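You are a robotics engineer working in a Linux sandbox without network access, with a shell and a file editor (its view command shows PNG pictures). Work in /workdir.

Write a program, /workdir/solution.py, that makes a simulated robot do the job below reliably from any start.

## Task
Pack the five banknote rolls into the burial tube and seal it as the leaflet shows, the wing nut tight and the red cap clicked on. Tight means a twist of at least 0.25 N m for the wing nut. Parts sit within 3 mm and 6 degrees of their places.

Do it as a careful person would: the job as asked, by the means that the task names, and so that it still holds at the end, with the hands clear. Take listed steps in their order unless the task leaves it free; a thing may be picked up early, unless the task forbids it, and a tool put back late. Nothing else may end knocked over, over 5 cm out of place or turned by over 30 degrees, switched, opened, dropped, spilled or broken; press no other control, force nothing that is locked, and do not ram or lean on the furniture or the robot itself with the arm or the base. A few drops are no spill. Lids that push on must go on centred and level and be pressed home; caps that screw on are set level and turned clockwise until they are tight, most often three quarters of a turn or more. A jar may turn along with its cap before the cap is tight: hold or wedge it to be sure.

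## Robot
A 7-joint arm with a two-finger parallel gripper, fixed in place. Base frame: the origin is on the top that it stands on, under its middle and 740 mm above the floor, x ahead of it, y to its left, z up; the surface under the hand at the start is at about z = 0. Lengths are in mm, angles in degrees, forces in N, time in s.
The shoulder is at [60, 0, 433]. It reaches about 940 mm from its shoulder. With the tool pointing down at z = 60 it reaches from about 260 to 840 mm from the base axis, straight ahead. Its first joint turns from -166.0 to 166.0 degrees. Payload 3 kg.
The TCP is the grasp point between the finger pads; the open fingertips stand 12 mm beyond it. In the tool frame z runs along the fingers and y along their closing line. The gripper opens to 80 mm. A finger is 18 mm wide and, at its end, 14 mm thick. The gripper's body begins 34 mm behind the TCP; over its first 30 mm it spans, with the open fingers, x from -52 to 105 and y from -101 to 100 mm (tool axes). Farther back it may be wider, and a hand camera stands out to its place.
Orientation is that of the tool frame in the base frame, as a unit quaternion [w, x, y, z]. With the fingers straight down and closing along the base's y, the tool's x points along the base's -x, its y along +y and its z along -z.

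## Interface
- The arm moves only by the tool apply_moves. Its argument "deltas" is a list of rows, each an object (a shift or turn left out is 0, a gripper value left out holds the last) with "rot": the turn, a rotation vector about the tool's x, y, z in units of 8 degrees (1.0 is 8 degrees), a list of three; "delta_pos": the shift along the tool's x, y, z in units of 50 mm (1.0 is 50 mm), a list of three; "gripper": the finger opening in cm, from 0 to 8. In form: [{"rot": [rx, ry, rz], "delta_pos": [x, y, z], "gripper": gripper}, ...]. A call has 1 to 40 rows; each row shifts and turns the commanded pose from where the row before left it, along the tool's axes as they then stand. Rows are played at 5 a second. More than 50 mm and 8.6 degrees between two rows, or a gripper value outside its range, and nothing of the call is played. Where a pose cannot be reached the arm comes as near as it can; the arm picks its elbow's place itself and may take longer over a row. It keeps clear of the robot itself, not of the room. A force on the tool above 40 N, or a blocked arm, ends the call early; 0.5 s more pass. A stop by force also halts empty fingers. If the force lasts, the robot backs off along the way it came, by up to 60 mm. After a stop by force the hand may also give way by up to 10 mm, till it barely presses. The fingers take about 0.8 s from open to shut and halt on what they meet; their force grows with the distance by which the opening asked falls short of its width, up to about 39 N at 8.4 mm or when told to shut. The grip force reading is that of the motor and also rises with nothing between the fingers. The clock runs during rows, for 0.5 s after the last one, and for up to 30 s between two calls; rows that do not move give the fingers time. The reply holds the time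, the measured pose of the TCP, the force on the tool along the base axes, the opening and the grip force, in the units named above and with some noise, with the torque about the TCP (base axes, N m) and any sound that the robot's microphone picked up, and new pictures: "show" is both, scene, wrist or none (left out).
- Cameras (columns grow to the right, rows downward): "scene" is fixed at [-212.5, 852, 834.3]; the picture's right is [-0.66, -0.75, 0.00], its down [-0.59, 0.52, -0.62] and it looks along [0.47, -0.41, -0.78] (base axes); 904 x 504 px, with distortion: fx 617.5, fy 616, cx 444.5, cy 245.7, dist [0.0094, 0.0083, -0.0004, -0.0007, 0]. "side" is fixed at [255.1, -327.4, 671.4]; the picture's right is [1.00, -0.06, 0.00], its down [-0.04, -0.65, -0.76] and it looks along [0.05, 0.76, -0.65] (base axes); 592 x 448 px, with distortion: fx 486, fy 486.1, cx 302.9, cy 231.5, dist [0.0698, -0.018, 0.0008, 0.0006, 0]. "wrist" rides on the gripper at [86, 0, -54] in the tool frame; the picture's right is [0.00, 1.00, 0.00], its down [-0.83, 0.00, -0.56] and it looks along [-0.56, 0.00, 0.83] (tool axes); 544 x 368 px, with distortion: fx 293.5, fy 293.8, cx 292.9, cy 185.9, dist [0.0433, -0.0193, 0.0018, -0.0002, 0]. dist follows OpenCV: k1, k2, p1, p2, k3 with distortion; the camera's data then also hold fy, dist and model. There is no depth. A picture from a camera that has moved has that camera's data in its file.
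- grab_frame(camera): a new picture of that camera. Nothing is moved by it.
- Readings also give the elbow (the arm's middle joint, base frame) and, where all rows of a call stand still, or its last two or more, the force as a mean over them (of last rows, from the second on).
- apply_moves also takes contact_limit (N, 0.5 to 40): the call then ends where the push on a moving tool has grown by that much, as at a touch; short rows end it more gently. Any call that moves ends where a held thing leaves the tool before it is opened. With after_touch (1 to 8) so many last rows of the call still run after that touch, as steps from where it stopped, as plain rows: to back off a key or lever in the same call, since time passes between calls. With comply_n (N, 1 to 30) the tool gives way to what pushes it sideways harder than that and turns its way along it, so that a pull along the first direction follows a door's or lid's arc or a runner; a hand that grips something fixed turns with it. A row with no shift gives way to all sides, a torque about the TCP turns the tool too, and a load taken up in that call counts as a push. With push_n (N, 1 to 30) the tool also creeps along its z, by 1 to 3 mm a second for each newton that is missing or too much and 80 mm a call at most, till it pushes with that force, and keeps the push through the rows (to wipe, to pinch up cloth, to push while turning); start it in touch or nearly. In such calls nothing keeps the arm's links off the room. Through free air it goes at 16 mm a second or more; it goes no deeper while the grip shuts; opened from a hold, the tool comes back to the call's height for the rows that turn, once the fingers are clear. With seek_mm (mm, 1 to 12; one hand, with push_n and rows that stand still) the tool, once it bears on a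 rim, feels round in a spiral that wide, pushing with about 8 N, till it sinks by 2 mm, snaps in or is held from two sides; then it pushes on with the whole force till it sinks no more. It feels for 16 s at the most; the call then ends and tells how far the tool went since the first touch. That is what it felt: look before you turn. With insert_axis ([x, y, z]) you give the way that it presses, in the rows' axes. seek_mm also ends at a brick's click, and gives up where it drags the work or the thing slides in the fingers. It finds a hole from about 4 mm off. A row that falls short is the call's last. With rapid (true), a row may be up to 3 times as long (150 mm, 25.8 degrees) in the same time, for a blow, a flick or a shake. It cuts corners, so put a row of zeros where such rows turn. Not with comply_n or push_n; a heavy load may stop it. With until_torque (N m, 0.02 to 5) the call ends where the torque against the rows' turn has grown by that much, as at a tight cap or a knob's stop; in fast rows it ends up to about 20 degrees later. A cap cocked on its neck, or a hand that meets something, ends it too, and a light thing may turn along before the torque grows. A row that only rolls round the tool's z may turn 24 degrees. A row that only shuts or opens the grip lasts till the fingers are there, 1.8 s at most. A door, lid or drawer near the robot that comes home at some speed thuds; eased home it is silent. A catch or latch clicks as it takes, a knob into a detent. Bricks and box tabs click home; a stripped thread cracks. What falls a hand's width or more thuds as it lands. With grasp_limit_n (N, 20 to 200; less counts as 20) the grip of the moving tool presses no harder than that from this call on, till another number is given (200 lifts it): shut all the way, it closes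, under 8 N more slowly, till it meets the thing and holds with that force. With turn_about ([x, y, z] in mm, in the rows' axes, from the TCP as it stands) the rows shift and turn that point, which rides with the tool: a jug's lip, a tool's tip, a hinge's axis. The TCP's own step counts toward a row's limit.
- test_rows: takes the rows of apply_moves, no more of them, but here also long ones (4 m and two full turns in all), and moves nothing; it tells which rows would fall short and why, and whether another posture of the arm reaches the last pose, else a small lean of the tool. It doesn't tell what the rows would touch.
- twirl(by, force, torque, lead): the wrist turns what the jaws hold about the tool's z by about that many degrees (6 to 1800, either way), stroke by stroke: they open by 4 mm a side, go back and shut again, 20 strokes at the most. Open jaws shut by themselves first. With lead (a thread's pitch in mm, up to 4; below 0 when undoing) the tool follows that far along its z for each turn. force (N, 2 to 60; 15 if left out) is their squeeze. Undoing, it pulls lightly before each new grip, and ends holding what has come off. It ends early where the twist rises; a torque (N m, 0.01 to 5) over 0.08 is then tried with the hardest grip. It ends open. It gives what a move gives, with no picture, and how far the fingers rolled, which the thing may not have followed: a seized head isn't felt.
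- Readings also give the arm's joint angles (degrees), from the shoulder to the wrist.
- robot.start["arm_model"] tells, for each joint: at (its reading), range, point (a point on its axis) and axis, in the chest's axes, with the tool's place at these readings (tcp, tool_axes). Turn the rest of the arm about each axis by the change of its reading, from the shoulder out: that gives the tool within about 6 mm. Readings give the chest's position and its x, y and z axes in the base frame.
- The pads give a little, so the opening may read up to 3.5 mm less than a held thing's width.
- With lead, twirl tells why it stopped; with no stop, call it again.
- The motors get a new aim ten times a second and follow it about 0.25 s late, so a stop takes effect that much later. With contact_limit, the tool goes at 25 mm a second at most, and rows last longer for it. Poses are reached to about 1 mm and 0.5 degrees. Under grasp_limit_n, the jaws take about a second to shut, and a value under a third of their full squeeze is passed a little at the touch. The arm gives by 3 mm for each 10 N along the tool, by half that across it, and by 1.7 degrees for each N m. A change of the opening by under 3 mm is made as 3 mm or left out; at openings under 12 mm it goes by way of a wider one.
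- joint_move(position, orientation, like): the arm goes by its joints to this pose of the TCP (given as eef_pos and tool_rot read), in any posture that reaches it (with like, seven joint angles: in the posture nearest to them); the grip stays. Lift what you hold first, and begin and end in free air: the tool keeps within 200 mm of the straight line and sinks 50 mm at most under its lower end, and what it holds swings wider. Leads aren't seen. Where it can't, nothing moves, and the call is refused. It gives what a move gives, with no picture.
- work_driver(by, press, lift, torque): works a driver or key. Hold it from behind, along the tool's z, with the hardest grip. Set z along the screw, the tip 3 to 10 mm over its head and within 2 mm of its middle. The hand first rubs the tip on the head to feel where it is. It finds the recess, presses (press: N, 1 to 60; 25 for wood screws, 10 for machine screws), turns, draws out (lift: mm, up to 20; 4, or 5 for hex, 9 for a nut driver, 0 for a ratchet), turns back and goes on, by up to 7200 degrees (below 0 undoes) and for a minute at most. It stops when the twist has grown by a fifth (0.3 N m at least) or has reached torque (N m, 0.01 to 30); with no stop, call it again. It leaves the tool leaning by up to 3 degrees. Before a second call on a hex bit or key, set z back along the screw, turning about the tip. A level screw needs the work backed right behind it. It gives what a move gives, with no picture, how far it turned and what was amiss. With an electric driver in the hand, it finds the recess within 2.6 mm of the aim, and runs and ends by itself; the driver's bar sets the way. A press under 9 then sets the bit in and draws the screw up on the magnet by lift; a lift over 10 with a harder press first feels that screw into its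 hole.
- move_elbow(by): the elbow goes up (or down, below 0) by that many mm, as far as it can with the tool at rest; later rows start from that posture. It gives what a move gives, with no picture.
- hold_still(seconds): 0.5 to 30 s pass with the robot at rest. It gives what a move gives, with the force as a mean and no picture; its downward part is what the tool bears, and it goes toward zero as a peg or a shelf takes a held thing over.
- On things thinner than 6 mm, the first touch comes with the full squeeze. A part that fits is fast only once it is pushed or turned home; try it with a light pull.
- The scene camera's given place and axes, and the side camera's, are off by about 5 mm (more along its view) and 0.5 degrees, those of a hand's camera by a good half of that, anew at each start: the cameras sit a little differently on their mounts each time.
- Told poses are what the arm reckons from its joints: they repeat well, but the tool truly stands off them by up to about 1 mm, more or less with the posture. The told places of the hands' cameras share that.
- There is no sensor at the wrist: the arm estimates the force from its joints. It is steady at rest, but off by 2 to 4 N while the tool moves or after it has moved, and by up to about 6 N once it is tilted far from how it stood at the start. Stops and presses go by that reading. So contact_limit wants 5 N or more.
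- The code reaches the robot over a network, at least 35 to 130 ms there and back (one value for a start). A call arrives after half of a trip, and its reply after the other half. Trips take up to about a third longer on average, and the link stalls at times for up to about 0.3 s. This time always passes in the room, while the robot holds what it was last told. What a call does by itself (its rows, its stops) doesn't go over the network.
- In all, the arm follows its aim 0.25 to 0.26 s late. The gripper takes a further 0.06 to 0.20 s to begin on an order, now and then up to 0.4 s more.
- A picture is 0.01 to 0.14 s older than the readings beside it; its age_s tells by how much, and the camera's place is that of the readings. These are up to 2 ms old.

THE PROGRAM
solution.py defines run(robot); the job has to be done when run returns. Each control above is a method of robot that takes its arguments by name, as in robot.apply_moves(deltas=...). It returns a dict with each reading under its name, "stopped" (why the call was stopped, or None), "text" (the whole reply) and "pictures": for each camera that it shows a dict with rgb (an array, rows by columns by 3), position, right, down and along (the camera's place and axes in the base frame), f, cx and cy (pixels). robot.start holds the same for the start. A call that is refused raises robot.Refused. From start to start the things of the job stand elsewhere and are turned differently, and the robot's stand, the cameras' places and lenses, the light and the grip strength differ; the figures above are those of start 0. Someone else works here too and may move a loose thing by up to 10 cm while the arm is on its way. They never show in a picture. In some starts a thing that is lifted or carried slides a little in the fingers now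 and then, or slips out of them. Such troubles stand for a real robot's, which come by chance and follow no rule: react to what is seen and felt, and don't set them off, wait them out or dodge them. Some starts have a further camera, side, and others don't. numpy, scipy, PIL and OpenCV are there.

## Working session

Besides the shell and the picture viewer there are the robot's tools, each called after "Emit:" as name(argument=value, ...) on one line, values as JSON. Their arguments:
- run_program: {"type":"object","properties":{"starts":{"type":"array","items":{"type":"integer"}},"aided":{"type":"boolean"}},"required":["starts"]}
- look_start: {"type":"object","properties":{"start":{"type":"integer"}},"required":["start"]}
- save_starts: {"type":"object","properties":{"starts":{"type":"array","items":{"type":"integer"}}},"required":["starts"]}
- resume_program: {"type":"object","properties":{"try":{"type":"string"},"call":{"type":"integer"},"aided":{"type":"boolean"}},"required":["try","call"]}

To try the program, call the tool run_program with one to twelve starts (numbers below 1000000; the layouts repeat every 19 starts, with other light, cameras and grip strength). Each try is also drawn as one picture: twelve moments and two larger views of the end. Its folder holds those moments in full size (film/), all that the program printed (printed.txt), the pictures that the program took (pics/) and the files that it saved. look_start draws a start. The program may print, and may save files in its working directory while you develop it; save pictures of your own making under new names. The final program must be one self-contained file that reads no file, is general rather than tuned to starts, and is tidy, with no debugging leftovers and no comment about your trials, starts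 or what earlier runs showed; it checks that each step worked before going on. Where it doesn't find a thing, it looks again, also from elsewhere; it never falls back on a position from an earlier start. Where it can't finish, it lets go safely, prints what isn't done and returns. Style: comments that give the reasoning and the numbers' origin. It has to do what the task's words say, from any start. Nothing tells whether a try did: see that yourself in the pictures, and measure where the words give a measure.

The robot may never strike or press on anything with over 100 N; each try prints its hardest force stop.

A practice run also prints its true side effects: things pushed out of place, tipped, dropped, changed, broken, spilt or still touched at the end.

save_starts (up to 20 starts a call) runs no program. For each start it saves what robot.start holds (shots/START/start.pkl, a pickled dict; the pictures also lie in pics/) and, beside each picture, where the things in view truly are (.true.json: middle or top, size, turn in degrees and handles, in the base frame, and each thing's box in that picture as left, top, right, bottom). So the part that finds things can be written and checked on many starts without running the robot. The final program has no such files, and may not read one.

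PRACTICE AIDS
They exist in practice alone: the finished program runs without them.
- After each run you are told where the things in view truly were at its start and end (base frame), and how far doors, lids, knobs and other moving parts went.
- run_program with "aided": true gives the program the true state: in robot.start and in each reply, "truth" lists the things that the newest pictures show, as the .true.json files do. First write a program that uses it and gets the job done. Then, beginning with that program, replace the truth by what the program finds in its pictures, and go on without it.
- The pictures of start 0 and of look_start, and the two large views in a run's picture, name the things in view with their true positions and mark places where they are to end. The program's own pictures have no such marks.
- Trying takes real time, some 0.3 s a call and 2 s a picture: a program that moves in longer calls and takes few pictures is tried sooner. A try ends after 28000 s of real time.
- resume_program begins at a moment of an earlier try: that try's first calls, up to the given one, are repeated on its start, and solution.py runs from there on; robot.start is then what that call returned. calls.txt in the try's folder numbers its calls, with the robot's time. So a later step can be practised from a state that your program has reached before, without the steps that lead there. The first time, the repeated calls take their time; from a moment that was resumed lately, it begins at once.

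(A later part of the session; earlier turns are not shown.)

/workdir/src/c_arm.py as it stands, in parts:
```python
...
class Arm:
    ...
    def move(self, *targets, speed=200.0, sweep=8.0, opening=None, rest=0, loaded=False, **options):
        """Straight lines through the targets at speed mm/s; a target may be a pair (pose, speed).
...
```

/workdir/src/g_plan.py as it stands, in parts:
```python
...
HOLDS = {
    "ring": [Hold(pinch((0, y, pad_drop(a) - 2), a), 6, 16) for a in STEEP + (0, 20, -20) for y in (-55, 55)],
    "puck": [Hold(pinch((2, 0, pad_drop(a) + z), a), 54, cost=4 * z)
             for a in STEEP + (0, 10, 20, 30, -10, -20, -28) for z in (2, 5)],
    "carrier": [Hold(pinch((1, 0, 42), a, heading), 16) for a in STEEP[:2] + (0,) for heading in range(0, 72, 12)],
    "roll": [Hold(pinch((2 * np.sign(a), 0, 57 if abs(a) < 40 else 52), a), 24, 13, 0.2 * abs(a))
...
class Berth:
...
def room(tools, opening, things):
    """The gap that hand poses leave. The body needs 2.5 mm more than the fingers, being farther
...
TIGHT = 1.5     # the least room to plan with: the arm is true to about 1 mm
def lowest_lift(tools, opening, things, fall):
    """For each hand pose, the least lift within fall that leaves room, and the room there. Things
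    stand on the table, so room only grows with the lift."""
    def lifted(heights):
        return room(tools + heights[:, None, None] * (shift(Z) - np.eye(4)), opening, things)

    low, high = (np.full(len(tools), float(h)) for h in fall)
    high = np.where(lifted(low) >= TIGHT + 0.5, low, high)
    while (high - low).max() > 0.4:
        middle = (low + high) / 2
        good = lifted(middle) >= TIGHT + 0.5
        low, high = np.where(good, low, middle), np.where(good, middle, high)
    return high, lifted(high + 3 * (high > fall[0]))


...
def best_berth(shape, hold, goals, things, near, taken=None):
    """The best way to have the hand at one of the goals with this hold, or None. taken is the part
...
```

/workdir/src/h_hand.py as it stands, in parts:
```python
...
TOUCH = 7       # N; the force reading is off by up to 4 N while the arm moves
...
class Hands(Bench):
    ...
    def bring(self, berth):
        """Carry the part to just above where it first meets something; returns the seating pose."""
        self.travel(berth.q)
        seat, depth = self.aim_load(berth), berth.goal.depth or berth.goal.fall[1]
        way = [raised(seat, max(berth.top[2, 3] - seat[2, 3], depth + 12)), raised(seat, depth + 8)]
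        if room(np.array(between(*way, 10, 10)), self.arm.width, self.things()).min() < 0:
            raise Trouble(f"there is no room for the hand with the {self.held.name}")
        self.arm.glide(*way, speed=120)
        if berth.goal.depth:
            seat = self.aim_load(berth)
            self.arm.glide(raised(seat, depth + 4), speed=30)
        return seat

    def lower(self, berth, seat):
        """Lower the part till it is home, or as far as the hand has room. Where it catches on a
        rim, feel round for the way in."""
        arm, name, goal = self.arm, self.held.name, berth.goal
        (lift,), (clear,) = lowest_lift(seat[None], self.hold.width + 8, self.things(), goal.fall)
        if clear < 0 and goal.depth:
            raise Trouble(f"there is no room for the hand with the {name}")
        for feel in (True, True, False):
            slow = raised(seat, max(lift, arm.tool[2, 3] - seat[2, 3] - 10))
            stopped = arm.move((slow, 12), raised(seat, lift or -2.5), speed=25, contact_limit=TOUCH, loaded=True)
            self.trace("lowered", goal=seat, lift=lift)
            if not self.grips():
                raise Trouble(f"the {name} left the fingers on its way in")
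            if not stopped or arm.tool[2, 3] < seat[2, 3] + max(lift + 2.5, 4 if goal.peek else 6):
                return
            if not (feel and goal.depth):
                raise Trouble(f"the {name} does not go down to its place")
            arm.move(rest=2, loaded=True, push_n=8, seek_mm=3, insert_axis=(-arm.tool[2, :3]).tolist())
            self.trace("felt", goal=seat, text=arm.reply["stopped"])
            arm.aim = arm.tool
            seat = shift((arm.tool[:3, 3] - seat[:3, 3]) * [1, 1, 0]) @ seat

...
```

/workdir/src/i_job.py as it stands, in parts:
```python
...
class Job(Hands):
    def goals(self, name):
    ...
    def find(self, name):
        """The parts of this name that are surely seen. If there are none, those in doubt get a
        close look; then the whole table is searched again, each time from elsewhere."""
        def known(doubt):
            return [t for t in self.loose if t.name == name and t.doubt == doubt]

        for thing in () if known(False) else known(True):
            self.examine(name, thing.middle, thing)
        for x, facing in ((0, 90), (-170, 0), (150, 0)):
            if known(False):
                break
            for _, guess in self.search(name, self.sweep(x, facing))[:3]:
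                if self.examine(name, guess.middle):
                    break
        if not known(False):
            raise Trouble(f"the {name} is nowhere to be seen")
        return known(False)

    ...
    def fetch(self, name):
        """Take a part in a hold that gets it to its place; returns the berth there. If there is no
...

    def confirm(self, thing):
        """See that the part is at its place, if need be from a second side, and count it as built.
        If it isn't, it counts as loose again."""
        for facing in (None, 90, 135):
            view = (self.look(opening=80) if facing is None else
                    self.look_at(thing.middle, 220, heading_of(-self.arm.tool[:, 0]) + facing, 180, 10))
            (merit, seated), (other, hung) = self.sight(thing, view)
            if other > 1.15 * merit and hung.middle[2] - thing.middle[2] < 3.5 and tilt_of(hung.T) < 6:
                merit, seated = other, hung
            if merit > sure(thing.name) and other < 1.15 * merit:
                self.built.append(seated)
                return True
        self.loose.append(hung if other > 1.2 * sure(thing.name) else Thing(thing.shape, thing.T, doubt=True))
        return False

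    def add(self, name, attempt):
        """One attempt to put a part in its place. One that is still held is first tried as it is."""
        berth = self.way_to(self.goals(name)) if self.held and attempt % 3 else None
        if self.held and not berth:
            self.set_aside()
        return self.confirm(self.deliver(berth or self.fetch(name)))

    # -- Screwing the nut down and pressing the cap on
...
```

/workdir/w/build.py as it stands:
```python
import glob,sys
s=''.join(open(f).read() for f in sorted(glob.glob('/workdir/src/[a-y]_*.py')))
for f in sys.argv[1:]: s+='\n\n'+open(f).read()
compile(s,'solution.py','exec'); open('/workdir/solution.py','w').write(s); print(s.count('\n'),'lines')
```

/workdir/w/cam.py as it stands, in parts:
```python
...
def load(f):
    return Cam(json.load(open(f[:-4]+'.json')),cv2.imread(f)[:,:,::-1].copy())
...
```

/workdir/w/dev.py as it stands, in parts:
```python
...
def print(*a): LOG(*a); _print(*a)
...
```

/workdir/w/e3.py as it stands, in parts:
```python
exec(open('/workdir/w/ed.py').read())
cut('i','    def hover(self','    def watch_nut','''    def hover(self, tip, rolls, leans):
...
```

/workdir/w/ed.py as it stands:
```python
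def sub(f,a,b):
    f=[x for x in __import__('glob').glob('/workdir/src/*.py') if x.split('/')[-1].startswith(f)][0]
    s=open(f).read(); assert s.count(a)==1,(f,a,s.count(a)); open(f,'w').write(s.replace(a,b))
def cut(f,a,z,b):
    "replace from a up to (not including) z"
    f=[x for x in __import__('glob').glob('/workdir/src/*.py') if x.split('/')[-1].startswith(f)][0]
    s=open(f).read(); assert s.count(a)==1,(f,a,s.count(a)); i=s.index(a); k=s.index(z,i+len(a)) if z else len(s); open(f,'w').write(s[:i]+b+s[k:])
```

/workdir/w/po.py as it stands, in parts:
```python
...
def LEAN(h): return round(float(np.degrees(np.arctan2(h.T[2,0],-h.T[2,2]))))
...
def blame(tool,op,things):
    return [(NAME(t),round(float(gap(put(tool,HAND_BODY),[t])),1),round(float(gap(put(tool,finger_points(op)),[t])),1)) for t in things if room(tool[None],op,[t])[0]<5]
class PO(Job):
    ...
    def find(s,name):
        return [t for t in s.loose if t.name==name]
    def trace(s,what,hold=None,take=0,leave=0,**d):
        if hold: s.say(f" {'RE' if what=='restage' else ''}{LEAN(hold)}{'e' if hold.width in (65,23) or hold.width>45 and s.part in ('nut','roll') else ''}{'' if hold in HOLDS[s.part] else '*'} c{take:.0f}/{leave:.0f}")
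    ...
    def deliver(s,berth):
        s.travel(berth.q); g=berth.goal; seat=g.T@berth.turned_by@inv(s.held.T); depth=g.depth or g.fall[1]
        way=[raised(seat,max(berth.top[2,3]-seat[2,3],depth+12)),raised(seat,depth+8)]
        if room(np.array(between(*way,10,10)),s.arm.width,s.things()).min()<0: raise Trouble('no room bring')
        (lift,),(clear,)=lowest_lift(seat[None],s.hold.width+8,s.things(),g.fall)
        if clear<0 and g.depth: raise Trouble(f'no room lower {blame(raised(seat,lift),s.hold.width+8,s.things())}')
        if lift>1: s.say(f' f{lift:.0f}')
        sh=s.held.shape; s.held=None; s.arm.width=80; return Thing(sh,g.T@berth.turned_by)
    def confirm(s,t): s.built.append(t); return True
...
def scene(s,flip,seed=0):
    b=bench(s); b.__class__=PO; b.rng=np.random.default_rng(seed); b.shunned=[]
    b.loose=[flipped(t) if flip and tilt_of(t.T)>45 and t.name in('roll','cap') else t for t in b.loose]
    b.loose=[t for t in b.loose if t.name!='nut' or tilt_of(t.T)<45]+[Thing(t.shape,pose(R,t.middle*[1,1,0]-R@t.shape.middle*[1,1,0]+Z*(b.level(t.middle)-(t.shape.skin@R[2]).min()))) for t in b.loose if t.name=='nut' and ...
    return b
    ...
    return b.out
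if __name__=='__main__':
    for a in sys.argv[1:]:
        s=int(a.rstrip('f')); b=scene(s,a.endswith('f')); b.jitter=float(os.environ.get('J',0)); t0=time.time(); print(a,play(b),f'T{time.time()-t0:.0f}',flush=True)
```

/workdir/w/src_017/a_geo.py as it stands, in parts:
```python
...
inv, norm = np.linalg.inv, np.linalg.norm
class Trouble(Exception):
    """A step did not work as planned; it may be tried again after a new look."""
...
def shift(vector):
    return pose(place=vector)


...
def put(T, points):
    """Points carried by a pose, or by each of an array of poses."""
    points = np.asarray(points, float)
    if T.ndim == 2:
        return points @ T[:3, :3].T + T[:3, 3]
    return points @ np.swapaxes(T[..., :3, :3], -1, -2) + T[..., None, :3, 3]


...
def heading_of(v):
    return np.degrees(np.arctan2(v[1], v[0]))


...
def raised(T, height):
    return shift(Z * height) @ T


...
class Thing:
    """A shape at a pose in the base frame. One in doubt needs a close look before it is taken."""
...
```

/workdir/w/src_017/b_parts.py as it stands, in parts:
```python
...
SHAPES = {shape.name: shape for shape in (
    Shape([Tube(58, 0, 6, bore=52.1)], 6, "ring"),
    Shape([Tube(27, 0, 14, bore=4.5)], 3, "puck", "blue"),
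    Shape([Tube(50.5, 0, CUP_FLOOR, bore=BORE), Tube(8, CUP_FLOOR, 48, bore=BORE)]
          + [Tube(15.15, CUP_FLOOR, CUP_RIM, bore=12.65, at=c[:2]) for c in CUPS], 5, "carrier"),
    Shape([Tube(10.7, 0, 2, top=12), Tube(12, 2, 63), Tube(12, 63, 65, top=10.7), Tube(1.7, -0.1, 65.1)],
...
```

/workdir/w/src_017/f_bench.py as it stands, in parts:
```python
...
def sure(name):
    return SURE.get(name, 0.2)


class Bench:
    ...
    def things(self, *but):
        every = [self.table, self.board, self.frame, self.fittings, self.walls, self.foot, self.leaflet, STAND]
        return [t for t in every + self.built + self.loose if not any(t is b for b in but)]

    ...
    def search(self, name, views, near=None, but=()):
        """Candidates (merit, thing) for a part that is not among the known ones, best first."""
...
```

```bash
cd /workdir; cat /tmp/bash_jobs.1000/1427e59c14dc/rc 2>/dev/null; ps aux | grep po.py | head -3; cat w/o1.txt w/o2.txt
```

```text
agent     6255  0.0  0.0   7696  3136 ?        S    09:06   0:00 timeout 3000 python3 w/po.py 1 2 3 4 5 6 9 10 12 13 14 15 16 17 18 0 7 8 11
agent     6256  0.0  0.0   7696  3076 ?        S    09:06   0:00 timeout 3000 python3 w/po.py 1f 2f 3f 4f 5f 6f 9f 10f 12f 13f 14f 15f 16f 17f 18f 0f 7f 8f 11f
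1 ; ring 38 c31/39 f18; puck 38 c54/38 f54; carrier 43 c10/18 f11; rollL 62 c10/44; rollL 34 c12/25; rollL -75* c32/35 f2; rollL RE-43e* c30/23 -50* c78/33; pipe 43 c18/5; lid 43 c10/10; washer 20 c10/14; nut 30e* c21/13; nut h42; capL 70 c24/22; cap h36 l0 T55
2 ; ring 43 c17/20 f18; puck RE-10 c86/24[route 3 0s] 38 c14/39 f54 (26s); carrier 43 c12/17 f11; rollL 62 c22/43 (13s); rollL 44 c14/34 (15s); rollL 24 c18/17 (12s); rollL 24 c15/16; rollL -42* c100/30; pipe 43 c20/5; lid 43 c9/10; washer 20 c10/17; nut 30e* c20/14; nut h62; capL 62 c36/23; cap h57 l0 T108
3 ; ring 43 c13/19 f18; puck RE-10 c91/31[route 3 0s][route 3 1s] 38 c16/39 f54 (23s); carrier 43 c10/14 f10; rollL 44 c11/86 f11 (10s); rollL 44 c22/28 (13s); rollL 24 c12/18; rollL 24 c15/12; rollL -42* c83/29; pipe 43 c18/7; lid 43 c14/11; washer 30 c13/13; nutL RE141e* c28/21 -78e* c74/32; nut h65; capL 62 c28/22; cap h50 l4 T98
4 ; ring 38 c22/36 f18; puck RE-10 c91/32[route 3 2s] 38 c20/40 f54 (37s); carrier 43 c10/16 f10; rollL 62 c15/31 (15s); rollL 44 c14/55 (13s); rollL 24 c19/14; rollL 62 c28/25; rollL RE62 c30/29 12 c14/19 f2 (16s); pipe 43 c10/7; lid 43 c13/10; washer 30 c9/12; nutL -86e* c75/33; nut h67; capL 90* c48/25 f1; cap h57 l0 T125
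5 ; ring 43 c30/22 f18; puck RE-10 c101/26 !no clear way for the arm. RE30 c90/26 38 c5/39 f58 (52s); carrier 43 c10/17 f11; rollL 90* c15/25 (15s); rollL 34 c12/40 (12s); rollL 24 c18/13 (10s); rollL 12 c10/14; rollL RE77* c35/26[route 3 1s] 12 c19/15 f2 (16s); pipe 43 c10/6; lid 43 c13/9; washer 20 c14/13; nut 30e* c19/14 (11s); nut h50; capL -58 c33/20; cap h46 l0 T149
6 ; ring 38 c21/37 f18; puck 38 c25/34 f51; carrier 43 c9/15 f10; roll 44 c9/89 f11; roll 62 c26/22 (17s); roll 24 c11/20 (14s); roll 24 c16/15 (12s); roll 12 c12/21 f2; pipe 43 c10/7; lid 43 c14/11; washer 30 c14/14; nut 30e* c17/14; nut h65; capL 90* c44/25 f1; cap h52 l4 T96
9 ; ring 43 c16/18 f18; puck 38 c45/35 f51; carrier 43 c9/16 f10; rollL 62 c13/22 (12s); rollL 44 c12/57 (14s); rollL 24 c20/15 (11s); rollL 24 c15/15; rollL -50* c95/67 f10; pipe 43 c19/7; lid 43 c13/10; washer 30 c11/13; nut 30e* c15/11; nut h67; capL 70 c32/24; cap h57 l0 T80
10 ; ring 38 c21/35 f18; puck 43 c43/37 f53; carrier 43 c9/14 f10; rollL 44 c11/69 (13s); rollL 34 c22/31 (13s); rollL 24 c17/18; rollL 90* c17/20; rollL RE62 c28/22 34 c8/20 f11 (16s); pipe 43 c9/7; lid 43 c13/11; washer 20 c11/12; nut 40e* c15/13; nut h47; capL -43 c31/23; cap h44 l0 T97
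12 ; ring 43 c24/18 f18; puck 38 c45/35 f51; carrier 43 c9/16 f10; rollL 62 c13/27 (13s); rollL 44 c12/55 (13s); rollL 24 c19/15 (11s); rollL 24 c15/15; rollL RE62 c27/32 12 c14/19 f2 (17s); pipe 43 c10/6; lid 43 c13/10; washer 30 c11/12; nut 30e* c13/13; nut h67; capL RE0e* c28/6 90* c26/25 f1 (14s); cap h57 l0 T105
13 ; ring 43 c40/26 f18; puck 38 c27/38 f54; carrier 43 c24/18 f10; rollL 12 c15/80 (10s); rollL 12 c18/20 (11s); rollL 34 c15/15; rollL -50* c61/31; rollL RE4e* c43/90[route 3 1s] -43 c30/43 f11 (15s); pipe 43 c22/6; lid 43 c9/9; washer 10 c10/15; nut 0 c11/26; nut h14; capL -58 c29/18; cap h11 l0 T87
14 ; ring 38 c20/37 f18; puck 38 c25/35 f51; carrier 43 c7/16 f10; rollL 44 c12/86 f11 (13s); rollL 44 c22/28 (13s); rollL 24 c15/17; rollL -75* c19/26 f2; rollL -43 c37/45 f6; pipe 43 c19/6; lid 43 c14/11; washer 30 c14/13; nut 30e* c12/10; nut h65; capL 62 c32/23; cap h50 l4 T72
15 ; ring 43 c31/18 f18; puck 38 c18/35 f51 (12s); carrier 43 c10/10 f10; rollL 12 c9/35; rollL -28 c19/28 (11s); rollL 12 c15/25; rollL 12 c21/19; rollL RE-98e* c84/42 -43 c18/34 f11; pipe 43 c21/11 f1; lid 38 c19/18; washer 0 c19/10; nut 48e* c24/19; nut h5; capL -58 c21/23; cap h1 l0 T84
16 ; ring 43 c17/20 f18; puck 38 c84/59 f51; carrier 43 c25/18 f11; rollL 90* c21/26[route 3 0s] (14s); rollL 34 c14/52 f7; rollL 24 c20/15; rollL -50* c77/44[route 3 0s][route 3 0s] f7; rollL RE90* c35/62 12 c20/18 f2 (13s); pipe 43 c11/5; lid 43 c9/10; washer 30 c12/15; nut 30e* c12/13; nut h62; capL 70 c38/20; cap h57 l0 T84
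1f ; ring 38 c31/39 f18; puck 38 c54/38 f54; carrier 43 c10/18 f10; rollL 62 c10/44; rollL 34 c12/25; rollL 90* c17/23; rollL -42* c89/29; pipe 43 c20/5; lid 43 c10/10; washer 20 c10/14 f2; nut 30e* c21/13; nut h42; capL 62 c24/22; cap h36 l0 T52
2f ; ring 43 c17/20 f18; puck RE-10 c86/24[route 3 0s] 38 c14/39 f54 (25s); carrier 43 c12/17 f11; rollL 62 c22/43 (12s); rollL 44 c14/34 (15s); rollL 24 c18/17 (12s); rollL 24 c15/16; rollL RE90* c20/23[route 3 0s] -43 c79/47 f11 (18s); pipe 43 c20/5; lid 43 c9/10; washer 20 c10/17; nut 30e* c20/14; nut h62; capL 70 c33/23; cap h57 l0 T122
3f ; ring 43 c13/19 f18; puck RE-10 c91/31[route 3 0s][route 3 1s] 38 c16/39 f54 (23s); carrier 43 c10/14 f11; rollL 44 c11/86 f11 (10s); rollL 44 c22/28 (13s); rollL 24 c12/18 (10s); rollL 24 c15/12; rollL RE-90* c20/42[route 3 0s] f6 -42* c47/28 (15s); pipe 43 c18/7; lid 43 c14/11; washer 30 c13/13; nutL -86e* c29/27 !no room bring. -78e* c54/32; nut h65; capL -58 c48/24; cap h52 l4 T111
4f ; ring 38 c22/36 f18; puck RE-10 c91/32[route 3 2s] 38 c20/40 f54 (37s); carrier 43 c10/16 f11; rollL 62 c15/28 (11s); rollL 44 c14/55 (12s); rollL 24 c19/14; rollL 90* c16/22; rollL -50* c112/68 f8; pipe 43 c18/7; lid 43 c13/10; washer 30 c9/12; nutL RE-126e* c27/28 -86e* c71/32 !no room bring. -86e* c51/32; nut h67; capL 62 c26/24; cap h57 l0 T114
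5f ; ring 43 c30/22 f18; puck RE-10 c101/26 !no clear way for the arm. RE30 c90/26 38 c5/39 f57 (53s); carrier 43 c10/17 f11; rollL 90* c12/38 (16s); rollL 34 c13/40 (12s); rollL 24 c18/13 (11s); rollL 12 c10/14; rollL RE62 c34/30 12 c14/15 f3 (17s); pipe 43 c10/6; lid 43 c13/9; washer 20 c14/13; nut 30e* c19/14 (11s); nut h50; capL 70 c31/26; cap h45 l0 T155
6f ; ring 38 c21/37 f18; puck 38 c25/34 f51; carrier 43 c9/15 f10; roll 44 c9/89; roll 62 c26/22 (15s); roll 24 c11/20 (14s); roll 24 c16/15 (13s); roll 12 c12/21; pipe 43 c10/7; lid 43 c14/11; washer 30 c14/14; nut 30e* c17/14; nut h65; capL 62 c25/24; cap h50 l4 T89
9f ; ring 43 c16/18 f18; puck 38 c45/35 f51; carrier 43 c9/16 f10; rollL 62 c13/22 (13s); rollL 44 c12/57 (14s); rollL 24 c20/15 (11s); rollL 24 c15/15; rollL RE62 c27/32 12 c14/20 f1 (16s); pipe 43 c12/7; lid 43 c13/10; washer 30 c11/13; nut 30e* c15/11; nut h67; capL -75* c42/20; cap h57 l0 T90
10f ; ring 38 c21/35 f18; puck 43 c43/37 f51; carrier 43 c9/14 f10; rollL 44 c11/69 (12s); rollL 34 c22/31 (13s); rollL 24 c17/18; rollL 90* c15/21; rollL RE62 c38/25 34 c8/20 f10 (19s); pipe 43 c9/7; lid 43 c13/11; washer 20 c11/12; nut 40e* c15/13; nut h47; capL 90* c46/26; cap h44 l0 T100
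12f ; ring 43 c24/18 f18; puck 38 c45/35 f51; carrier 43 c9/16 f10; rollL 62 c13/27 (11s); rollL 44 c12/55 (12s); rollL 24 c19/15 (11s); rollL 24 c15/15; rollL -50* c96/67 f6; pipe 43 c18/6; lid 43 c13/10; washer 30 c11/12; nut 30e* c13/13; nut h67; capL -42* c61/27; cap h57 l0 T76
13f ; ring 43 c40/26 f18; puck 38 c27/38 f54; carrier 43 c24/18 f10; rollL 12 c15/80 (12s); rollL 12 c18/20 (11s); rollL 34 c15/15; rollL -60* c36/49 f9; rollL RE-60* c118/41 f7 34 c21/19 f10; pipe 43 c12/6; lid 43 c9/9; washer 10 c10/15; nut 0 c11/26; nut h14; capL 62 c26/19; cap h11 l0 T82
14f ; ring 38 c20/37 f18; puck 38 c25/35 f51; carrier 43 c7/16 f10; rollL -52 c22/69[route 3 0s] (13s); rollL 44 c28/28 (14s); rollL 24 c15/17; rollL 77* c19/25; rollL -50* c45/61 f7; pipe 43 c20/6; lid 43 c14/11; washer 30 c14/13; nut 30e* c12/10; nut h65; capL 70 c37/26; cap h52 l4 T74
15f ; ring 43 c31/18 f18; puck 38 c18/35 f51 (11s); carrier 43 c10/10 f10; rollL 12 c9/35; rollL -28 c19/28 (12s); rollL 12 c15/25; rollL 12 c21/19; rollL -52 c45/40; pipe 43 c22/11; lid 38 c19/18; washer 0 c19/10 f1; nut 48e* c24/19; nut h5; capL 90* c38/33; cap h1 l0 T80
16f ; ring 43 c17/20 f18; puck 38 c84/59 f51; carrier 43 c25/18 f10; rollL 62 c17/45 (15s); rollL 34 c16/50 f6; rollL 62 c34/26; rollL RE62 c35/32[route 3 1s] 24 c12/12 (18s); rollL RE62 c32/31[route 3 1s] 12 c13/18 f3 (14s); pipe 43 c11/5; lid 43 c9/10; washer 30 c12/15; nut 30e* c12/13; nut h62; capL 62 c31/21; cap h57 l0 T101
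```

```bash
cd /workdir; grep -h "plan nut\|plan cap\|plan washer\|restage" runs/01[4-7]_start*/log.txt | cut -c1-200 | sed 's/ p\[.*F\[[^]]*\]//' ; echo; grep -n "" runs/017_start20/log.txt | sed -n 1,30p | cut -c1-200; ls runs/017_start20/*.pkl
```

```text
#148 298s restage place=[ 248.  -310.3    8.1] lean=62 w=24.0
#222 443s plan washer take=10.54 leave=18.53 lean=20 w=30.0
#243 481s plan nut take=17.37 leave=16.71 lean=31 w=17.98
#453 1051s plan nut take=38.91 leave=34.76 lean=-81 w=48.69
#589 1457s plan nut take=25.13 leave=42.16 lean=15 w=49.0
#33 77s restage place=[ 248.2 -309.9    7.8] lean=0 w=54.0
#171 329s restage place=[ 248.2 -309.9    7.9] lean=62 w=24.0
#247 467s plan washer take=9.76 leave=17.78 lean=20 w=30.0
#275 526s plan nut take=39.49 leave=22.59 lean=-75 w=47.42
#373 750s plan cap take=48.95 leave=33.43 lean=-58 w=15.0
#149 298s restage place=[ 227.4 -310.4    8.2] lean=62 w=24.0
#225 438s plan washer take=9.81 leave=19.3 lean=20 w=30.0
#247 478s plan nut take=17.17 leave=12.49 lean=30 w=49.0
#350 713s restage place=[ 307.4 -322.    15.4] lean=90 w=15.0
#364 734s plan cap take=42.37 leave=30.15 lean=-43 w=15.0
#33 83s restage place=[ 287.7 -360.3    7.8] lean=-20 w=54.0
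#33 82s restage place=[ 367.4 -260.1    7.9] lean=0 w=54.0
#33 83s restage place=[ -29.6 -409.2    7.9] lean=0 w=54.0
#155 316s restage place=[ -29.6 -409.2    8. ] lean=62 w=24.0
#191 385s restage place=[  -1.4 -425.5   19.8] lean=90 w=24.0
#215 419s plan washer take=7.61 leave=27.73 lean=20 w=30.0
#237 465s plan nut take=14.31 leave=14.0 lean=30 w=49.0
#344 719s plan cap take=13.18 leave=23.86 lean=-58 w=15.0
#160 313s restage place=[366.4  72.3   8.1] lean=62 w=24.0
#237 453s plan washer take=10.32 leave=12.6 lean=20 w=30.0
#276 559s plan nut take=8.29 leave=16.52 lean=-26 w=49.0
#383 794s plan cap take=3.07 leave=30.11 lean=90 w=15.0
#150 290s restage place=[ 268.  -309.8    7.7] lean=62 w=24.0
#226 435s plan washer take=10.41 leave=19.15 lean=20 w=30.0
#247 479s plan nut take=13.26 leave=13.14 lean=30 w=49.0
#355 716s restage place=[ 308.  -321.3   15. ] lean=0 w=23.0
#369 742s plan cap take=8.97 leave=26.56 lean=90 w=15.0
#142 283s restage place=[ 208.2 -250.4    8. ] lean=62 w=24.0
#176 346s restage place=[ 236.4 -234.2   19.8] lean=0 w=65.0

1:#16 24s plan ring p[ 206.1 -286.7  261.9] w80.0 g0.1 F[-1.2  0.6  1. ] take=19.12 leave=39.8 lean=38 w=6.0
2:#18 56s relocated ring d[0.5 0.4 0. ] r[ 0.  0. -0.] E[ 0.6 -0.   0. ] t0/0 merit=0.46 sights=0.87
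3:#20 58s relocated ring d[-0.   0.2  0. ] r[-0. -0. -0.] E[0.6 0.2 0. ] t0/0 merit=0.42 sights=0.76
4:#23 62s gripped p[ 319.  -152.8   27.1] w4.8 g37.4 F[-0.1  1.4  0.3] off[-0.2  0.2  0.1] 
5:#26 67s in hand ring d[ 1.6 -1.4  0.1] r[-0.3  0.8 -0. ] E[ 1.2 -1.   0.6] t1/0 merit=0.43
6:#26 67s stack None d[ 0.1 -0.2  0.1] r[ 0.  -0.1  0. ] 
7:#28 69s in hand ring d[0.  0.2 0.3] r[0.7 0.1 0. ] E[ 1.  -1.2  0.4] t1/1 merit=0.42
8:#28 69s stack None d[ 0.4  0.1 -0. ] r[-0.   0.2 -0. ] 
9:Trouble with the ring: there is no room for the hand with the ring.
10:#34 78s in hand ring d[ 0.1 -0.3 -0.3] r[-0.2  0.7 -0. ] E[-0.9 -1.5  0.1] t1/1 merit=0.51
11:#36 82s lowered p[ -59.8 -430.2   24.1] w4.8 g36.9 F[ 0.6 -0.9  0.6] off[ 0.8 -0.5  2.6] lift=2.5
12:#40 87s examined ring d[ 0.  -0.4  0.2] r[ -0.   -0.  120.4] E[-0.5 -0.7  0. ] t0/0 merit=0.55
13:#42 91s examined ring d[ 0.2 -0.3  0.2] r[  0.  -0. 120.] E[-0.3 -0.6  0. ] t0/0 merit=0.58
14:Trouble with the ring: the hand finds no way to take the ring.
15:#46 97s examined ring d[-0.3  0.3  0. ] r[-0. -0.  0.] E[-0.6 -0.3  0. ] t0/0 merit=0.54
16:#48 100s examined ring d[-0.2  0.  -0. ] r[-0. -0.  0.] E[-0.4 -0.6  0. ] t0/0 merit=0.58
17:Trouble with the ring: the hand finds no way to take the ring.
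18:#52 105s examined ring d[0.1 0.1 0. ] r[0.  0.  0.4] E[-0.4 -0.5  0. ] t0/0 merit=0.53
19:#54 109s examined ring d[0.2 0.  0. ] r[ 0.  0. -0.] E[-0.3 -0.6  0. ] t0/0 merit=0.56
20:Trouble with the ring: the hand finds no way to take the ring.
21:#58 115s examined ring d[-0.1  0.2  0. ] r[ 0. -0.  0.] E[-0.4 -0.3  0. ] t0/0 merit=0.55
22:#60 119s examined ring d[ 0. -0.  0.] r[ 0. -0.  0.] E[-0.3 -0.6  0. ] t0/0 merit=0.58
23:Trouble with the ring: the hand finds no way to take the ring.
24:#64 123s examined ring d[ 0.  -0.1 -0. ] r[-0.  -0.   0.2] E[-0.2 -0.7  0. ] t0/0 merit=0.53
25:#66 128s examined ring d[ 0.1  0.1 -0. ] r[-0.   0.  -0.1] E[-0.1 -0.5  0. ] t0/0 merit=0.58
26:Trouble with the ring: the hand finds no way to take the ring.
27:#70 133s examined ring d[ 0.2 -0.1  0. ] r[ 0. -0.  0.] E[ 0.1 -0.6  0. ] t0/0 merit=0.56
28:#72 136s examined ring d[ 0.3 -0.2  0. ] r[0. 0. 0.] E[ 0.2 -0.7  0. ] t0/0 merit=0.59
29:Trouble with the ring: the hand finds no way to take the ring.
30:Stopped: seven attempts with the ring failed. Not done: put the ring on, put the puck on, put the carrier on, put the roll on, put the roll on, put the roll on, put the roll on, put the roll on, pu
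runs/017_start20/p018_relocated.pkl
runs/017_start20/p020_relocated.pkl
runs/017_start20/p026_inhand.pkl
runs/017_start20/p026_stack.pkl
runs/017_start20/p028_inhand.pkl
runs/017_start20/p028_stack.pkl
runs/017_start20/p034_inhand.pkl
runs/017_start20/p040_examined.pkl
runs/017_start20/p042_examined.pkl
runs/017_start20/p046_examined.pkl
runs/017_start20/p048_examined.pkl
runs/017_start20/p052_examined.pkl
runs/017_start20/p054_examined.pkl
runs/017_start20/p058_examined.pkl
runs/017_start20/p060_examined.pkl
runs/017_start20/p064_examined.pkl
runs/017_start20/p066_examined.pkl
runs/017_start20/p070_examined.pkl
runs/017_start20/p072_examined.pkl
```

```bash
cd /workdir; export OMP_NUM_THREADS=1 OPENBLAS_NUM_THREADS=1; cat > w/t28.py <<'E'
exec(open('/workdir/w/po.py').read().split("if __name__=='__main__':\n    for a")[0])
b=scene(1,0); d=pickle.load(open('runs/017_start20/p028_inhand.pkl','rb')); e=pickle.load(open('runs/017_start20/p028_stack.pkl','rb'))
print(b.foot.T[:3,3], e['thing'][:3,3], e['found'][:3,3])
b.loose=[t for t in b.loose if t.name!='ring']
held=inv(d['tool'])@d['found']; goal=Thing(SHAPES['ring'],e['found']@shift(Z*10))
seat=shift(goal.T[:3,3]-d['found'][:3,3])@d['tool']; 
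for l in (15,20,25,28): print(l,room(raised(seat,l)[None],14,b.things()),blame(raised(seat,l),14,b.things()))
print(put(inv(seat),b.foot.T[:3,3]+Z*186), heading_of(-seat[:,0]))
b=scene(1,0); r=[t for t in b.loose if t.name=='ring']
for h in HOLDS['ring'][:6]:
    L=best_berth(r[0].shape,h,b.goals('ring'),b.things(r[0]),b.arm.q)
    if L:
        seat=L.goal.T@L.turned_by@h.T; (l,),(c,)=lowest_lift(seat[None],14,b.things(r[0]),L.goal.fall); print(LEAN(h),round(L.cost),l,c,blame(raised(seat,l),14,b.things(r[0])),blame(raised(seat,25),14,b.things(r[0])))
E
python3 w/t28.py
```

```text
[ 211. -281.    8.] [ 210.87 -282.14    8.14] [ 210.91 -282.11    8.13]
15 [-0.76] [(['FOOT'], 3.6, -0.8)]
20 [1.06] [(['FOOT'], 3.6, 4.2)]
25 [1.06] [(['FOOT'], 3.6, 9.2)]
28 [1.06] [(['FOOT'], 3.6, 12.2)]
[ 100.53  -51.41 -128.59] -44.220425725645406
38 43 17.96875 2.1790474896635033 [(['FOOT'], 4.7, 2.0)] [(['FOOT'], 4.7, 9.0)]
38 39 17.96875 2.1790474896634713 [(['FOOT'], 4.7, 2.0)] [(['FOOT'], 4.7, 9.0)]
43 25 17.96875 5.0053176850809535 [(['FOOT'], 8.3, 2.0)] []
43 22 17.96875 5.0053176850809535 [(['FOOT'], 8.3, 2.0)] []
47 30 17.96875 5.002849918003129 [(['FOOT'], 11.1, 2.0)] []
47 23 17.96875 5.002849918003129 [(['FOOT'], 11.1, 2.0)] []
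```

```bash
cd /workdir; python3 - <<'E'
import glob,re,collections,numpy as np
D=collections.defaultdict(list)
for f in glob.glob('runs/01[5-7]_start*/log.txt'):
    for l in open(f):
        m=re.search(r'(placed|relocated|in hand) (\w+) .*merit=([\d.]+)',l)
        if m:
            fr=re.search(r'free=([\d.]+)',l)
            D[m[1],m[2]].append((float(m[3]),float(fr[1])/max(float(m[3]),.01) if fr else 0))
for k in sorted(D):
    a=np.array(D[k]); print(k,len(a),np.percentile(a[:,0],[0,10,50,100]).round(2), np.sort(a[:,1])[-4:].round(2) if k[0]=='placed' else '')
E
cat w/o1.txt w/o2.txt | grep -E "^(17|18|0|7|8|11)f? "
```

```text
('in hand', 'cap') 12 [0.42 0.44 0.52 0.62] 
('in hand', 'carrier') 26 [0.47 0.52 0.56 0.58] 
('in hand', 'lid') 14 [0.25 0.27 0.33 0.41] 
('in hand', 'nut') 12 [0.23 0.25 0.43 0.47] 
('in hand', 'pipe') 14 [0.41 0.41 0.44 0.54] 
('in hand', 'puck') 29 [0.47 0.49 0.55 0.62] 
('in hand', 'ring') 31 [0.36 0.38 0.43 0.51] 
('in hand', 'roll') 124 [0.15 0.42 0.5  0.61] 
('in hand', 'washer') 12 [0.48 0.49 0.5  0.58] 
('placed', 'cap') 21 [0.06 0.2  0.22 0.56] [2.55 2.55 7.17 8.67]
('placed', 'carrier') 13 [0.57 0.57 0.59 0.63] [1. 1. 1. 1.]
('placed', 'lid') 9 [0.33 0.35 0.41 0.48] [1.   1.   1.03 1.04]
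('placed', 'nut') 8 [0.03 0.06 0.26 0.44] [1.03 1.14 2.   2.77]
('placed', 'pipe') 7 [0.6  0.61 0.64 0.67] [1.   1.01 1.02 1.02]
('placed', 'puck') 13 [0.52 0.53 0.6  0.63] [1.02 1.02 1.02 1.05]
('placed', 'ring') 14 [0.46 0.48 0.54 0.58] [1.   1.   1.   1.06]
('placed', 'roll') 63 [0.   0.42 0.5  0.61] [1.08 1.09 1.11 1.13]
('placed', 'washer') 6 [0.55 0.56 0.6  0.62] [1.   1.02 1.02 1.05]
('relocated', 'cap') 14 [0.42 0.43 0.48 0.66] 
('relocated', 'carrier') 26 [0.58 0.59 0.64 0.69] 
('relocated', 'lid') 14 [0.43 0.5  0.52 0.61] 
('relocated', 'nut') 14 [0.09 0.18 0.38 0.53] 
('relocated', 'pipe') 14 [0.57 0.6  0.64 0.67] 
('relocated', 'puck') 32 [0.42 0.5  0.53 0.59] 
('relocated', 'ring') 30 [0.29 0.37 0.42 0.5 ] 
('relocated', 'roll') 138 [0.32 0.42 0.52 0.63] 
('relocated', 'washer') 12 [0.54 0.55 0.62 0.7 ] 
```

```bash
cd /workdir; grep -H "placed cap\|placed nut\|^#[0-9]* [0-9]*s cap \|pressed" runs/017_start*/log.txt | cut -c10-220; grep -H "placed roll" runs/01[5-7]_start*/log.txt | awk '{split($0,a,"merit="); if (a[2]+0<0.4) print}' | cut -c6-200; grep -H "in hand roll" runs/01[5-7]_start*/log.txt | awk '{split($0,a,"merit="); if (a[2]+0<0.35) print}' | cut -c6-200
```

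```text
start25/log.txt:#205 402s pressed p[351.9  49.1 157.4] w43.7 g38.8 F[ 3.1 -0.1  1.1] text=stopped in row 7: the force on the tool changed by as much as was asked; the commanded pose now lies on the row's line, a
start25/log.txt:#254 509s placed nut d[-0.2  0.   0.8] r[-0.  -0.  -0.2] E[0.3 0.4 0.6] t0/0 merit=0.43 sights=0.89 free=0.44 dz=3.36 tilt=0.16
start25/log.txt:#365 756s placed cap d[-1.3 -0.4  0.7] r[-0.   0.2  0. ] E[-0.9 -0.1 -0.3] t0/0 merit=0.47 sights=1.0 free=0.48 dz=0.3 tilt=2.85
start29/log.txt:#229 439s pressed p[ 319.8 -177.2  156.9] w43.4 g38.6 F[-1.6  0.8 -0.8] text=stopped in row 7: the force on the tool changed by as much as was asked; the commanded pose now lies on the row's line
start29/log.txt:#298 610s placed nut d[ 0.  -1.3  1.1] r[ 0.6  0.3 -0.6] E[-0.3 -0.3  0.7] t1/0 merit=0.44 sights=0.89 free=0.11 dz=12.27 tilt=5.96
start29/log.txt:#401 822s placed cap d[0.1 0.1 0.1] r[-0.   0.2  0.1] E[-0.2  0.  -1.1] t0/0 merit=0.56 sights=0.85 free=0.56 dz=0.16 tilt=1.03
start29/log.txt:#407 835s pressed p[ 317.4 -175.4  220.5] w0.0 g24.6 F[ 0.5  0.6 -1. ] text=stopped in row 7: the force on the tool changed by as much as was asked; the commanded pose now lies on the row's line,
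start29/log.txt:#407 835s cap p[ 317.4 -175.4  220.5] w0.0 g24.6 F[ 0.5  0.6 -1. ] off[ 1.2 -0.5 -0.6] clicked=True
start29/log.txt:#409 838s placed cap d[-0.2 -0.3  0.7] r[ 0.  -0.4 -0. ] E[-0.6 -0.4  0.5] t0/0 merit=0.51 sights=1.0 free=0.52 dz=0.93 tilt=1.08
start31/log.txt:#218 422s pressed p[350.6  -2.1 157.1] w43.0 g31.8 F[1.4 1.3 2.5] text=stopped in row 7: the force on the tool changed by as much as was asked; the commanded pose now lies on the row's line, as f
start31/log.txt:#265 520s placed nut d[-0.2 -0.2  0.5] r[ 0.2  0.2 -0.3] E[0.6 1.1 0. ] t0/0 merit=0.39 sights=0.89 free=0.4 dz=4.56 tilt=0.39
start31/log.txt:#387 771s placed cap d[ 0.5 -0.3  0.7] r[-0.1  0.5  0.1] E[ 0.2 -0.1 -0.6] t0/0 merit=0.51 sights=0.9 free=0.51 dz=-0.43 tilt=2.11
start31/log.txt:#394 786s pressed p[348.1   0.5 220.4] w0.0 g0.0 F[1.3 0.9 4. ] text=stopped in row 11: the force on the tool changed by as much as was asked; the commanded pose now lies on the row's line, as fa
start31/log.txt:#394 786s cap p[348.1   0.5 220.4] w0.0 g0.0 F[1.3 0.9 4. ] off[ 0.3 -0.1 -0.7] clicked=True
start31/log.txt:#396 789s placed cap d[0.1 0.3 0.7] r[-0.4  0.3 -0.1] E[-0.1  0.6  0.4] t0/0 merit=0.5 sights=1.0 free=0.51 dz=-0.15 tilt=0.9
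start32/log.txt:#250 478s pressed p[ 352.2 -201.3  156.9] w43.5 g38.0 F[ 2.6 -0.7  0.3] text=stopped in row 7: the force on the tool changed by as much as was asked; the commanded pose now lies on the row's line
017_start19/log.txt:#158 312s placed roll d[-0.8 -1.2  0. ] r[-0. -0.  0.] E[ 0.4 -2.5 -0.5] t0/0 merit=0.0 sights=0.0 free=0.0 dz=4.0 tilt=0.12
017_start26/log.txt:#152 296s placed roll d[-0.9 -0.6  0.3] r[-0.  -0.   0.1] E[-0.3 -0.8 -0.3] t0/0 merit=0.0 sights=0.0 free=0.0 dz=4.0 tilt=0.09
017_start27/log.txt:#159 310s placed roll d[-0.4 -0.4 -0.2] r[-0.  -0.   0.1] E[ 0.8 -0.9 -0.8] t0/0 merit=0.0 sights=0.0 free=0.0 dz=4.0 tilt=0.17
017_start32/log.txt:#93 189s placed roll d[-1.3  0.4 -0.2] r[-0.  -0.4 -0. ] E[-0.4 -0.9 -0.8] t0/0 merit=0.35 sights=0.91 free=0.34 dz=-0.46 tilt=0.57
017_start32/log.txt:#216 415s placed roll d[-1.7 -0.1  0. ] r[-0.  -0.1 -0.3] E[-0.7 -0.3 -0.7] t0/0 merit=0.0 sights=0.0 free=0.0 dz=4.0 tilt=0.21
016_start12/log.txt:#176 360s in hand roll d[-0.3  0.2  0.1] r[-0.  -0.4 -0. ] merit=0.15
016_start4/log.txt:#199 386s in hand roll d[ 0.1 -0.2 -0.4] r[-0.3  0.3  0. ] merit=0.22
```

```bash
cd /workdir; export OMP_NUM_THREADS=1 OPENBLAS_NUM_THREADS=1; cat > w/e4.py <<'E'
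exec(open('/workdir/w/ed.py').read())
sub('g','''    high = np.where(lifted(low) >= TIGHT + 0.5, low, high)
''','''    enough = np.minimum(TIGHT + 0.5, lifted(high) - 0.1)
    high = np.where(lifted(low) >= enough, low, high)
''')
sub('g','good = lifted(middle) >= TIGHT + 0.5','good = lifted(middle) >= enough')
sub('h','self.arm.width, self.things()).min() < 0:','self.arm.width, self.things()).min() < -1:')
sub('h','if clear < 0 and goal.depth:','if clear < -1 and goal.depth:')
cut('h','            slow = raised(seat, max(lift','            self.trace("lowered"','''            # Slowly where it enters and where it lands, as a stop comes 0.25 s late.
            inside = max(lift, arm.tool[2, 3] - seat[2, 3] - 10)
            way = [(inside, 12), (max(lift, min(inside, 4)), 25), (lift or -2.5, 8)]
            stopped = arm.move(*((raised(seat, h), pace) for h, pace in way), contact_limit=TOUCH, loaded=True)
''')
sub('i','''        if not known(False):
            raise Trouble(f"the {name} is nowhere to be seen")
''','')
sub('i','''    def confirm(self, thing):''','''    def confirm(self, thing, share=0.8):''')
sub('i','if merit > sure(thing.name) and other < 1.15 * merit:','if merit > share * sure(thing.name) and other < 1.15 * merit:')
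sub('i','''        return self.confirm(self.deliver(berth or self.fetch(name)))
''','''        if berth or self.find(name):
            return self.confirm(self.deliver(berth or self.fetch(name)))
        print(f"The {name} is not on the table; it may have got to its place after all.")
        return self.confirm(Thing(SHAPES[name], self.goals(name)[0].T), 0.6)
''')
E
python3 w/e4.py; sed -i 's/room(np.array(between(\*way,10,10)),s.arm.width,s.things()).min()<0/room(np.array(between(*way,10,10)),s.arm.width,s.things()).min()<-1/; s/if clear<0 and g.depth/if clear<-1 and g.depth/' w/po.py; cat w/o1.txt w/o2.txt | grep -E "^(17|18|0|7|8|11)f? "; ps aux | grep po.py | wc -l;  python3 w/build.py w/dev.py; cat w/mock.py | head -40
```

```text
17 ; ring 43 c18/19 f18; puck RE-10 c83/39[route 3 1s][route 3 1s] 38 c21/40 f54 (22s); carrier 43 c10/14 f10; rollL -52 c20/72 f11 (14s); rollL 62 c30/22 (13s); rollL 24 c10/22; rollL 24 c19/17; rollL RE-39e* c17/26 -42* c42/22 (11s); pipe 43 c19/7; lid 43 c14/11; washer 20 c11/18; nut 30e* c26/17; nut h65; capL 62 c34/26; cap h52 l4 T109
17f ; ring 43 c18/19 f18; puck RE-10 c83/39[route 3 1s][route 3 1s] 38 c21/40 f54 (21s); carrier 43 c10/14 f11; rollL -52 c21/72 f11 (16s); rollL 62 c29/22 (16s); rollL 24 c15/22; rollL 77* c21/22; rollL -42* c61/29; pipe 43 c19/7; lid 43 c14/11; washer 20 c11/18; nut 30e* c26/17 (10s); nut h65; capL -43 c40/21; cap h52 l4 T106
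5
2082 lines
# kinematic stand-in for smoke tests: python3 w/mock.py START [dev files]
exec(open('/workdir/w/t9.py').read().split("if __name__")[0])
COL=dict(ring=(45,45,45),puck=(80,115,170),carrier=(150,150,130),roll=(190,142,100),pipe=(130,135,135),lid=(95,98,98),washer=(160,160,150),nut=(170,170,160),cap=(170,40,40))
@lru_cache(None)
def faces(shape):
    F=[]
    for s in shape.solids:
        if isinstance(s,Tube):
            a=np.linspace(0,2*np.pi,29); o=np.c_[np.cos(a),np.sin(a),0*a]; C=lambda r,z:np.r_[s.at,z]+r*o
            zs=np.linspace(s.z0,s.z1,int((s.z1-s.z0)/25)+2)
            L=[C(s.bore,s.z0)]+[C(s.radius_at(z),z) for z in zs]+[C(s.bore,z) for z in zs[::-1]]
            for A,B in zip(L,L[1:]): F+=[[A[i],A[i+1],B[i+1],B[i]] for i in range(28)]
        else:
            h=ConvexHull(s.corners)
            for t,e in zip(h.simplices,h.equations):
                p=s.corners[t]; p=p if np.cross(p[1]-p[0],p[2]-p[0])@e[:3]>0 else p[::-1]; F.append([p[0],p[1],p[2],p[2]])
    return np.array(F)
class Mock:
    class Refused(Exception): pass
    def __init__(s,n):
        s.b=bench(n); s.start=tr.start(n); s.q=np.array(s.start['joint angles']); s.T=s.b.arm.tool.copy(); s.w=80.; s.held=None; s.clock=0; s.rng=np.random.default_rng(n); s.cam=s.b.camera; s.least=(9,''); s.n=0; s.slip=float(os.environ.get('SLIP',0)); s.turned=0
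        s.L=s.b.loose; B=s.b.board.T
        for k in range(5-sum(t.name=='roll' for t in s.L)): s.L.append(Thing(SHAPES['roll'],B@shift([-110+55*(4-k),295,8])))
        for k,nm in enumerate(set(SHAPES)-{t.name for t in s.L}): s.L.append(Thing(SHAPES[nm],B@shift([-60+70*k,-265,8])))
    def picture(s):
        p=dict(s.start['pictures']['wrist']); C=s.T@s.cam; p.update(position=C[:3,3],right=C[:3,0],down=C[:3,1],along=C[:3,2]); v=View(p); b=s.b
        im=np.full((368*2,544*2,3),(110,110,102),np.uint8); P=lambda x:((v.pixels(x)*2+.5).clip(-4000,4000)*8).astype(np.int32)
        def rect(hx,hy,z,x,c):
            g=put(b.board.T,np.concatenate([np.linspace(a,e,30) for a,e in rectangle(hx,hy,z,x)])); cv2.fillPoly(im,[P(g[(g-v.eye)@v.T[:3,2]>20])],c,8,3) if ((g-v.eye)@v.T[:3,2]>20).sum()>2 else 0
        rect(150,350,8,0,(150,150,140)); rect(144,344,8,0,(70,105,72)); rect(68.6,68.6,16,30,(180,180,165)); rect(60.8,60.8,16,30,(80,82,82))
        items=[(t,COL[t.name]) for t in s.L]+[(b.fittings,(170,170,160)),(Thing(Shape(FOOT.solids[1:]),b.foot.T) if not hasattr(s,'ft') else s.ft,(105,108,108)),(b.leaflet,(200,200,185))]; s.ft=items[-2][0]
        items.append((Thing(Shape(fingers(s.w)),s.T),(70,70,70)))
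        F=np.concatenate([put(t.T,faces(t.shape)) for t,c in items]); c=np.concatenate([np.tile(c,(len(faces(t.shape)),1)) for t,c in items])
        N=unit(np.cross(F[:,2]-F[:,0],F[:,3]-F[:,1])); M=F.mean(1); k=((N*(v.eye-M)).sum(1)>0)&(((F-v.eye)@v.T[:3,2]).min(1)>15)
        F,c,N,M=F[k],c[k],N[k],M[k]; c=c*(.65+.35*N@unit(np.array([.3,.4,1.])))[:,None]*(1+.002*M[:,2:].clip(0,60)); U=P(F)
        for i in np.argsort(-F[:,:,2].max(1)*-3-norm(M-v.eye,axis=1)): cv2.fillConvexPoly(im,U[i],c[i].tolist(),8,3)
        p['rgb']=(blur(cv2.resize(im,None,fx=.5,fy=.5,interpolation=cv2.INTER_AREA).astype(np.float32),.6)+s.rng.normal(0,1.5,(368,544,3))).clip(0,255).astype(np.uint8); return p
    def reply(s,show=None,stopped=None):
        x,y,z,w=Rotation.from_matrix(s.T[:3,:3]).as_quat(); s.n+=1
        return {'eef_pos':s.T[:3,3].copy(),'tool_rot':[w,x,y,z],'width':s.w,'joint angles':s.q,'force':[0,0,0],'torque':[0,0,max(0,s.turned-2160)*.02+s.rng.normal()*.1],'grasp_force':0,'clock':s.clock,'stopped':stopped,'text':'','pictures':{'wrist':s.picture()} if show else {},
```

```bash
cd /workdir; export OMP_NUM_THREADS=1 OPENBLAS_NUM_THREADS=1; pkill -f po.py; mkdir -p w/mk; cd w/mk; (timeout 560 python3 ../mock.py 9 > ../o1.txt 2>&1 & timeout 560 python3 ../mock.py 8 > ../o2.txt 2>&1; wait); tail -n 12 ../o1.txt ../o2.txt | cut -c1-220
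```

```text
==> ../o1.txt <==
The roll is not on the table; it may have got to its place after all.
The roll is not yet as it should be.
The roll is not on the table; it may have got to its place after all.
The roll is not yet as it should be.
The roll is not on the table; it may have got to its place after all.
The roll is not yet as it should be.
The roll is not on the table; it may have got to its place after all.
The roll is not yet as it should be.
The roll is not on the table; it may have got to its place after all.
The roll is not yet as it should be.
Stopped: seven attempts with the roll failed. Not done: put the roll on, put the pipe on, put the lid on, put the washer on, put the nut on, tighten the nut, put the cap on, click the cap home.
end 417 calls 149 s [('ring', 0.0, 0.0, 10.0), ('puck', 0.0, 0.0, 24.0), ('carrier', 0.0, 0.0, 38.0), ('roll', 11.0, 33.0, 42.0), ('roll', -28.0, -21.0, 42.0), ('roll', 11.0, -34.0, 42.0), ('roll', 36.0, 0.0, 42.0), ('ro

==> ../o2.txt <==
The roll is not on the table; it may have got to its place after all.
The roll is not yet as it should be.
The roll is not on the table; it may have got to its place after all.
The roll is not yet as it should be.
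The roll is not on the table; it may have got to its place after all.
The roll is not yet as it should be.
The roll is not on the table; it may have got to its place after all.
The roll is not yet as it should be.
The roll is not on the table; it may have got to its place after all.
The roll is not yet as it should be.
Stopped: seven attempts with the roll failed. Not done: put the roll on, put the pipe on, put the lid on, put the washer on, put the nut on, tighten the nut, put the cap on, click the cap home.
end 415 calls 144 s [('ring', 0.0, 0.0, 10.0), ('puck', 0.0, 0.0, 24.0), ('carrier', 0.0, 0.0, 38.0), ('roll', 35.0, 0.0, 42.0), ('roll', 15.0, 27.0, 42.0), ('roll', 11.0, -33.0, 42.0), ('roll', -29.0, -21.0, 42.0), ('ro
```

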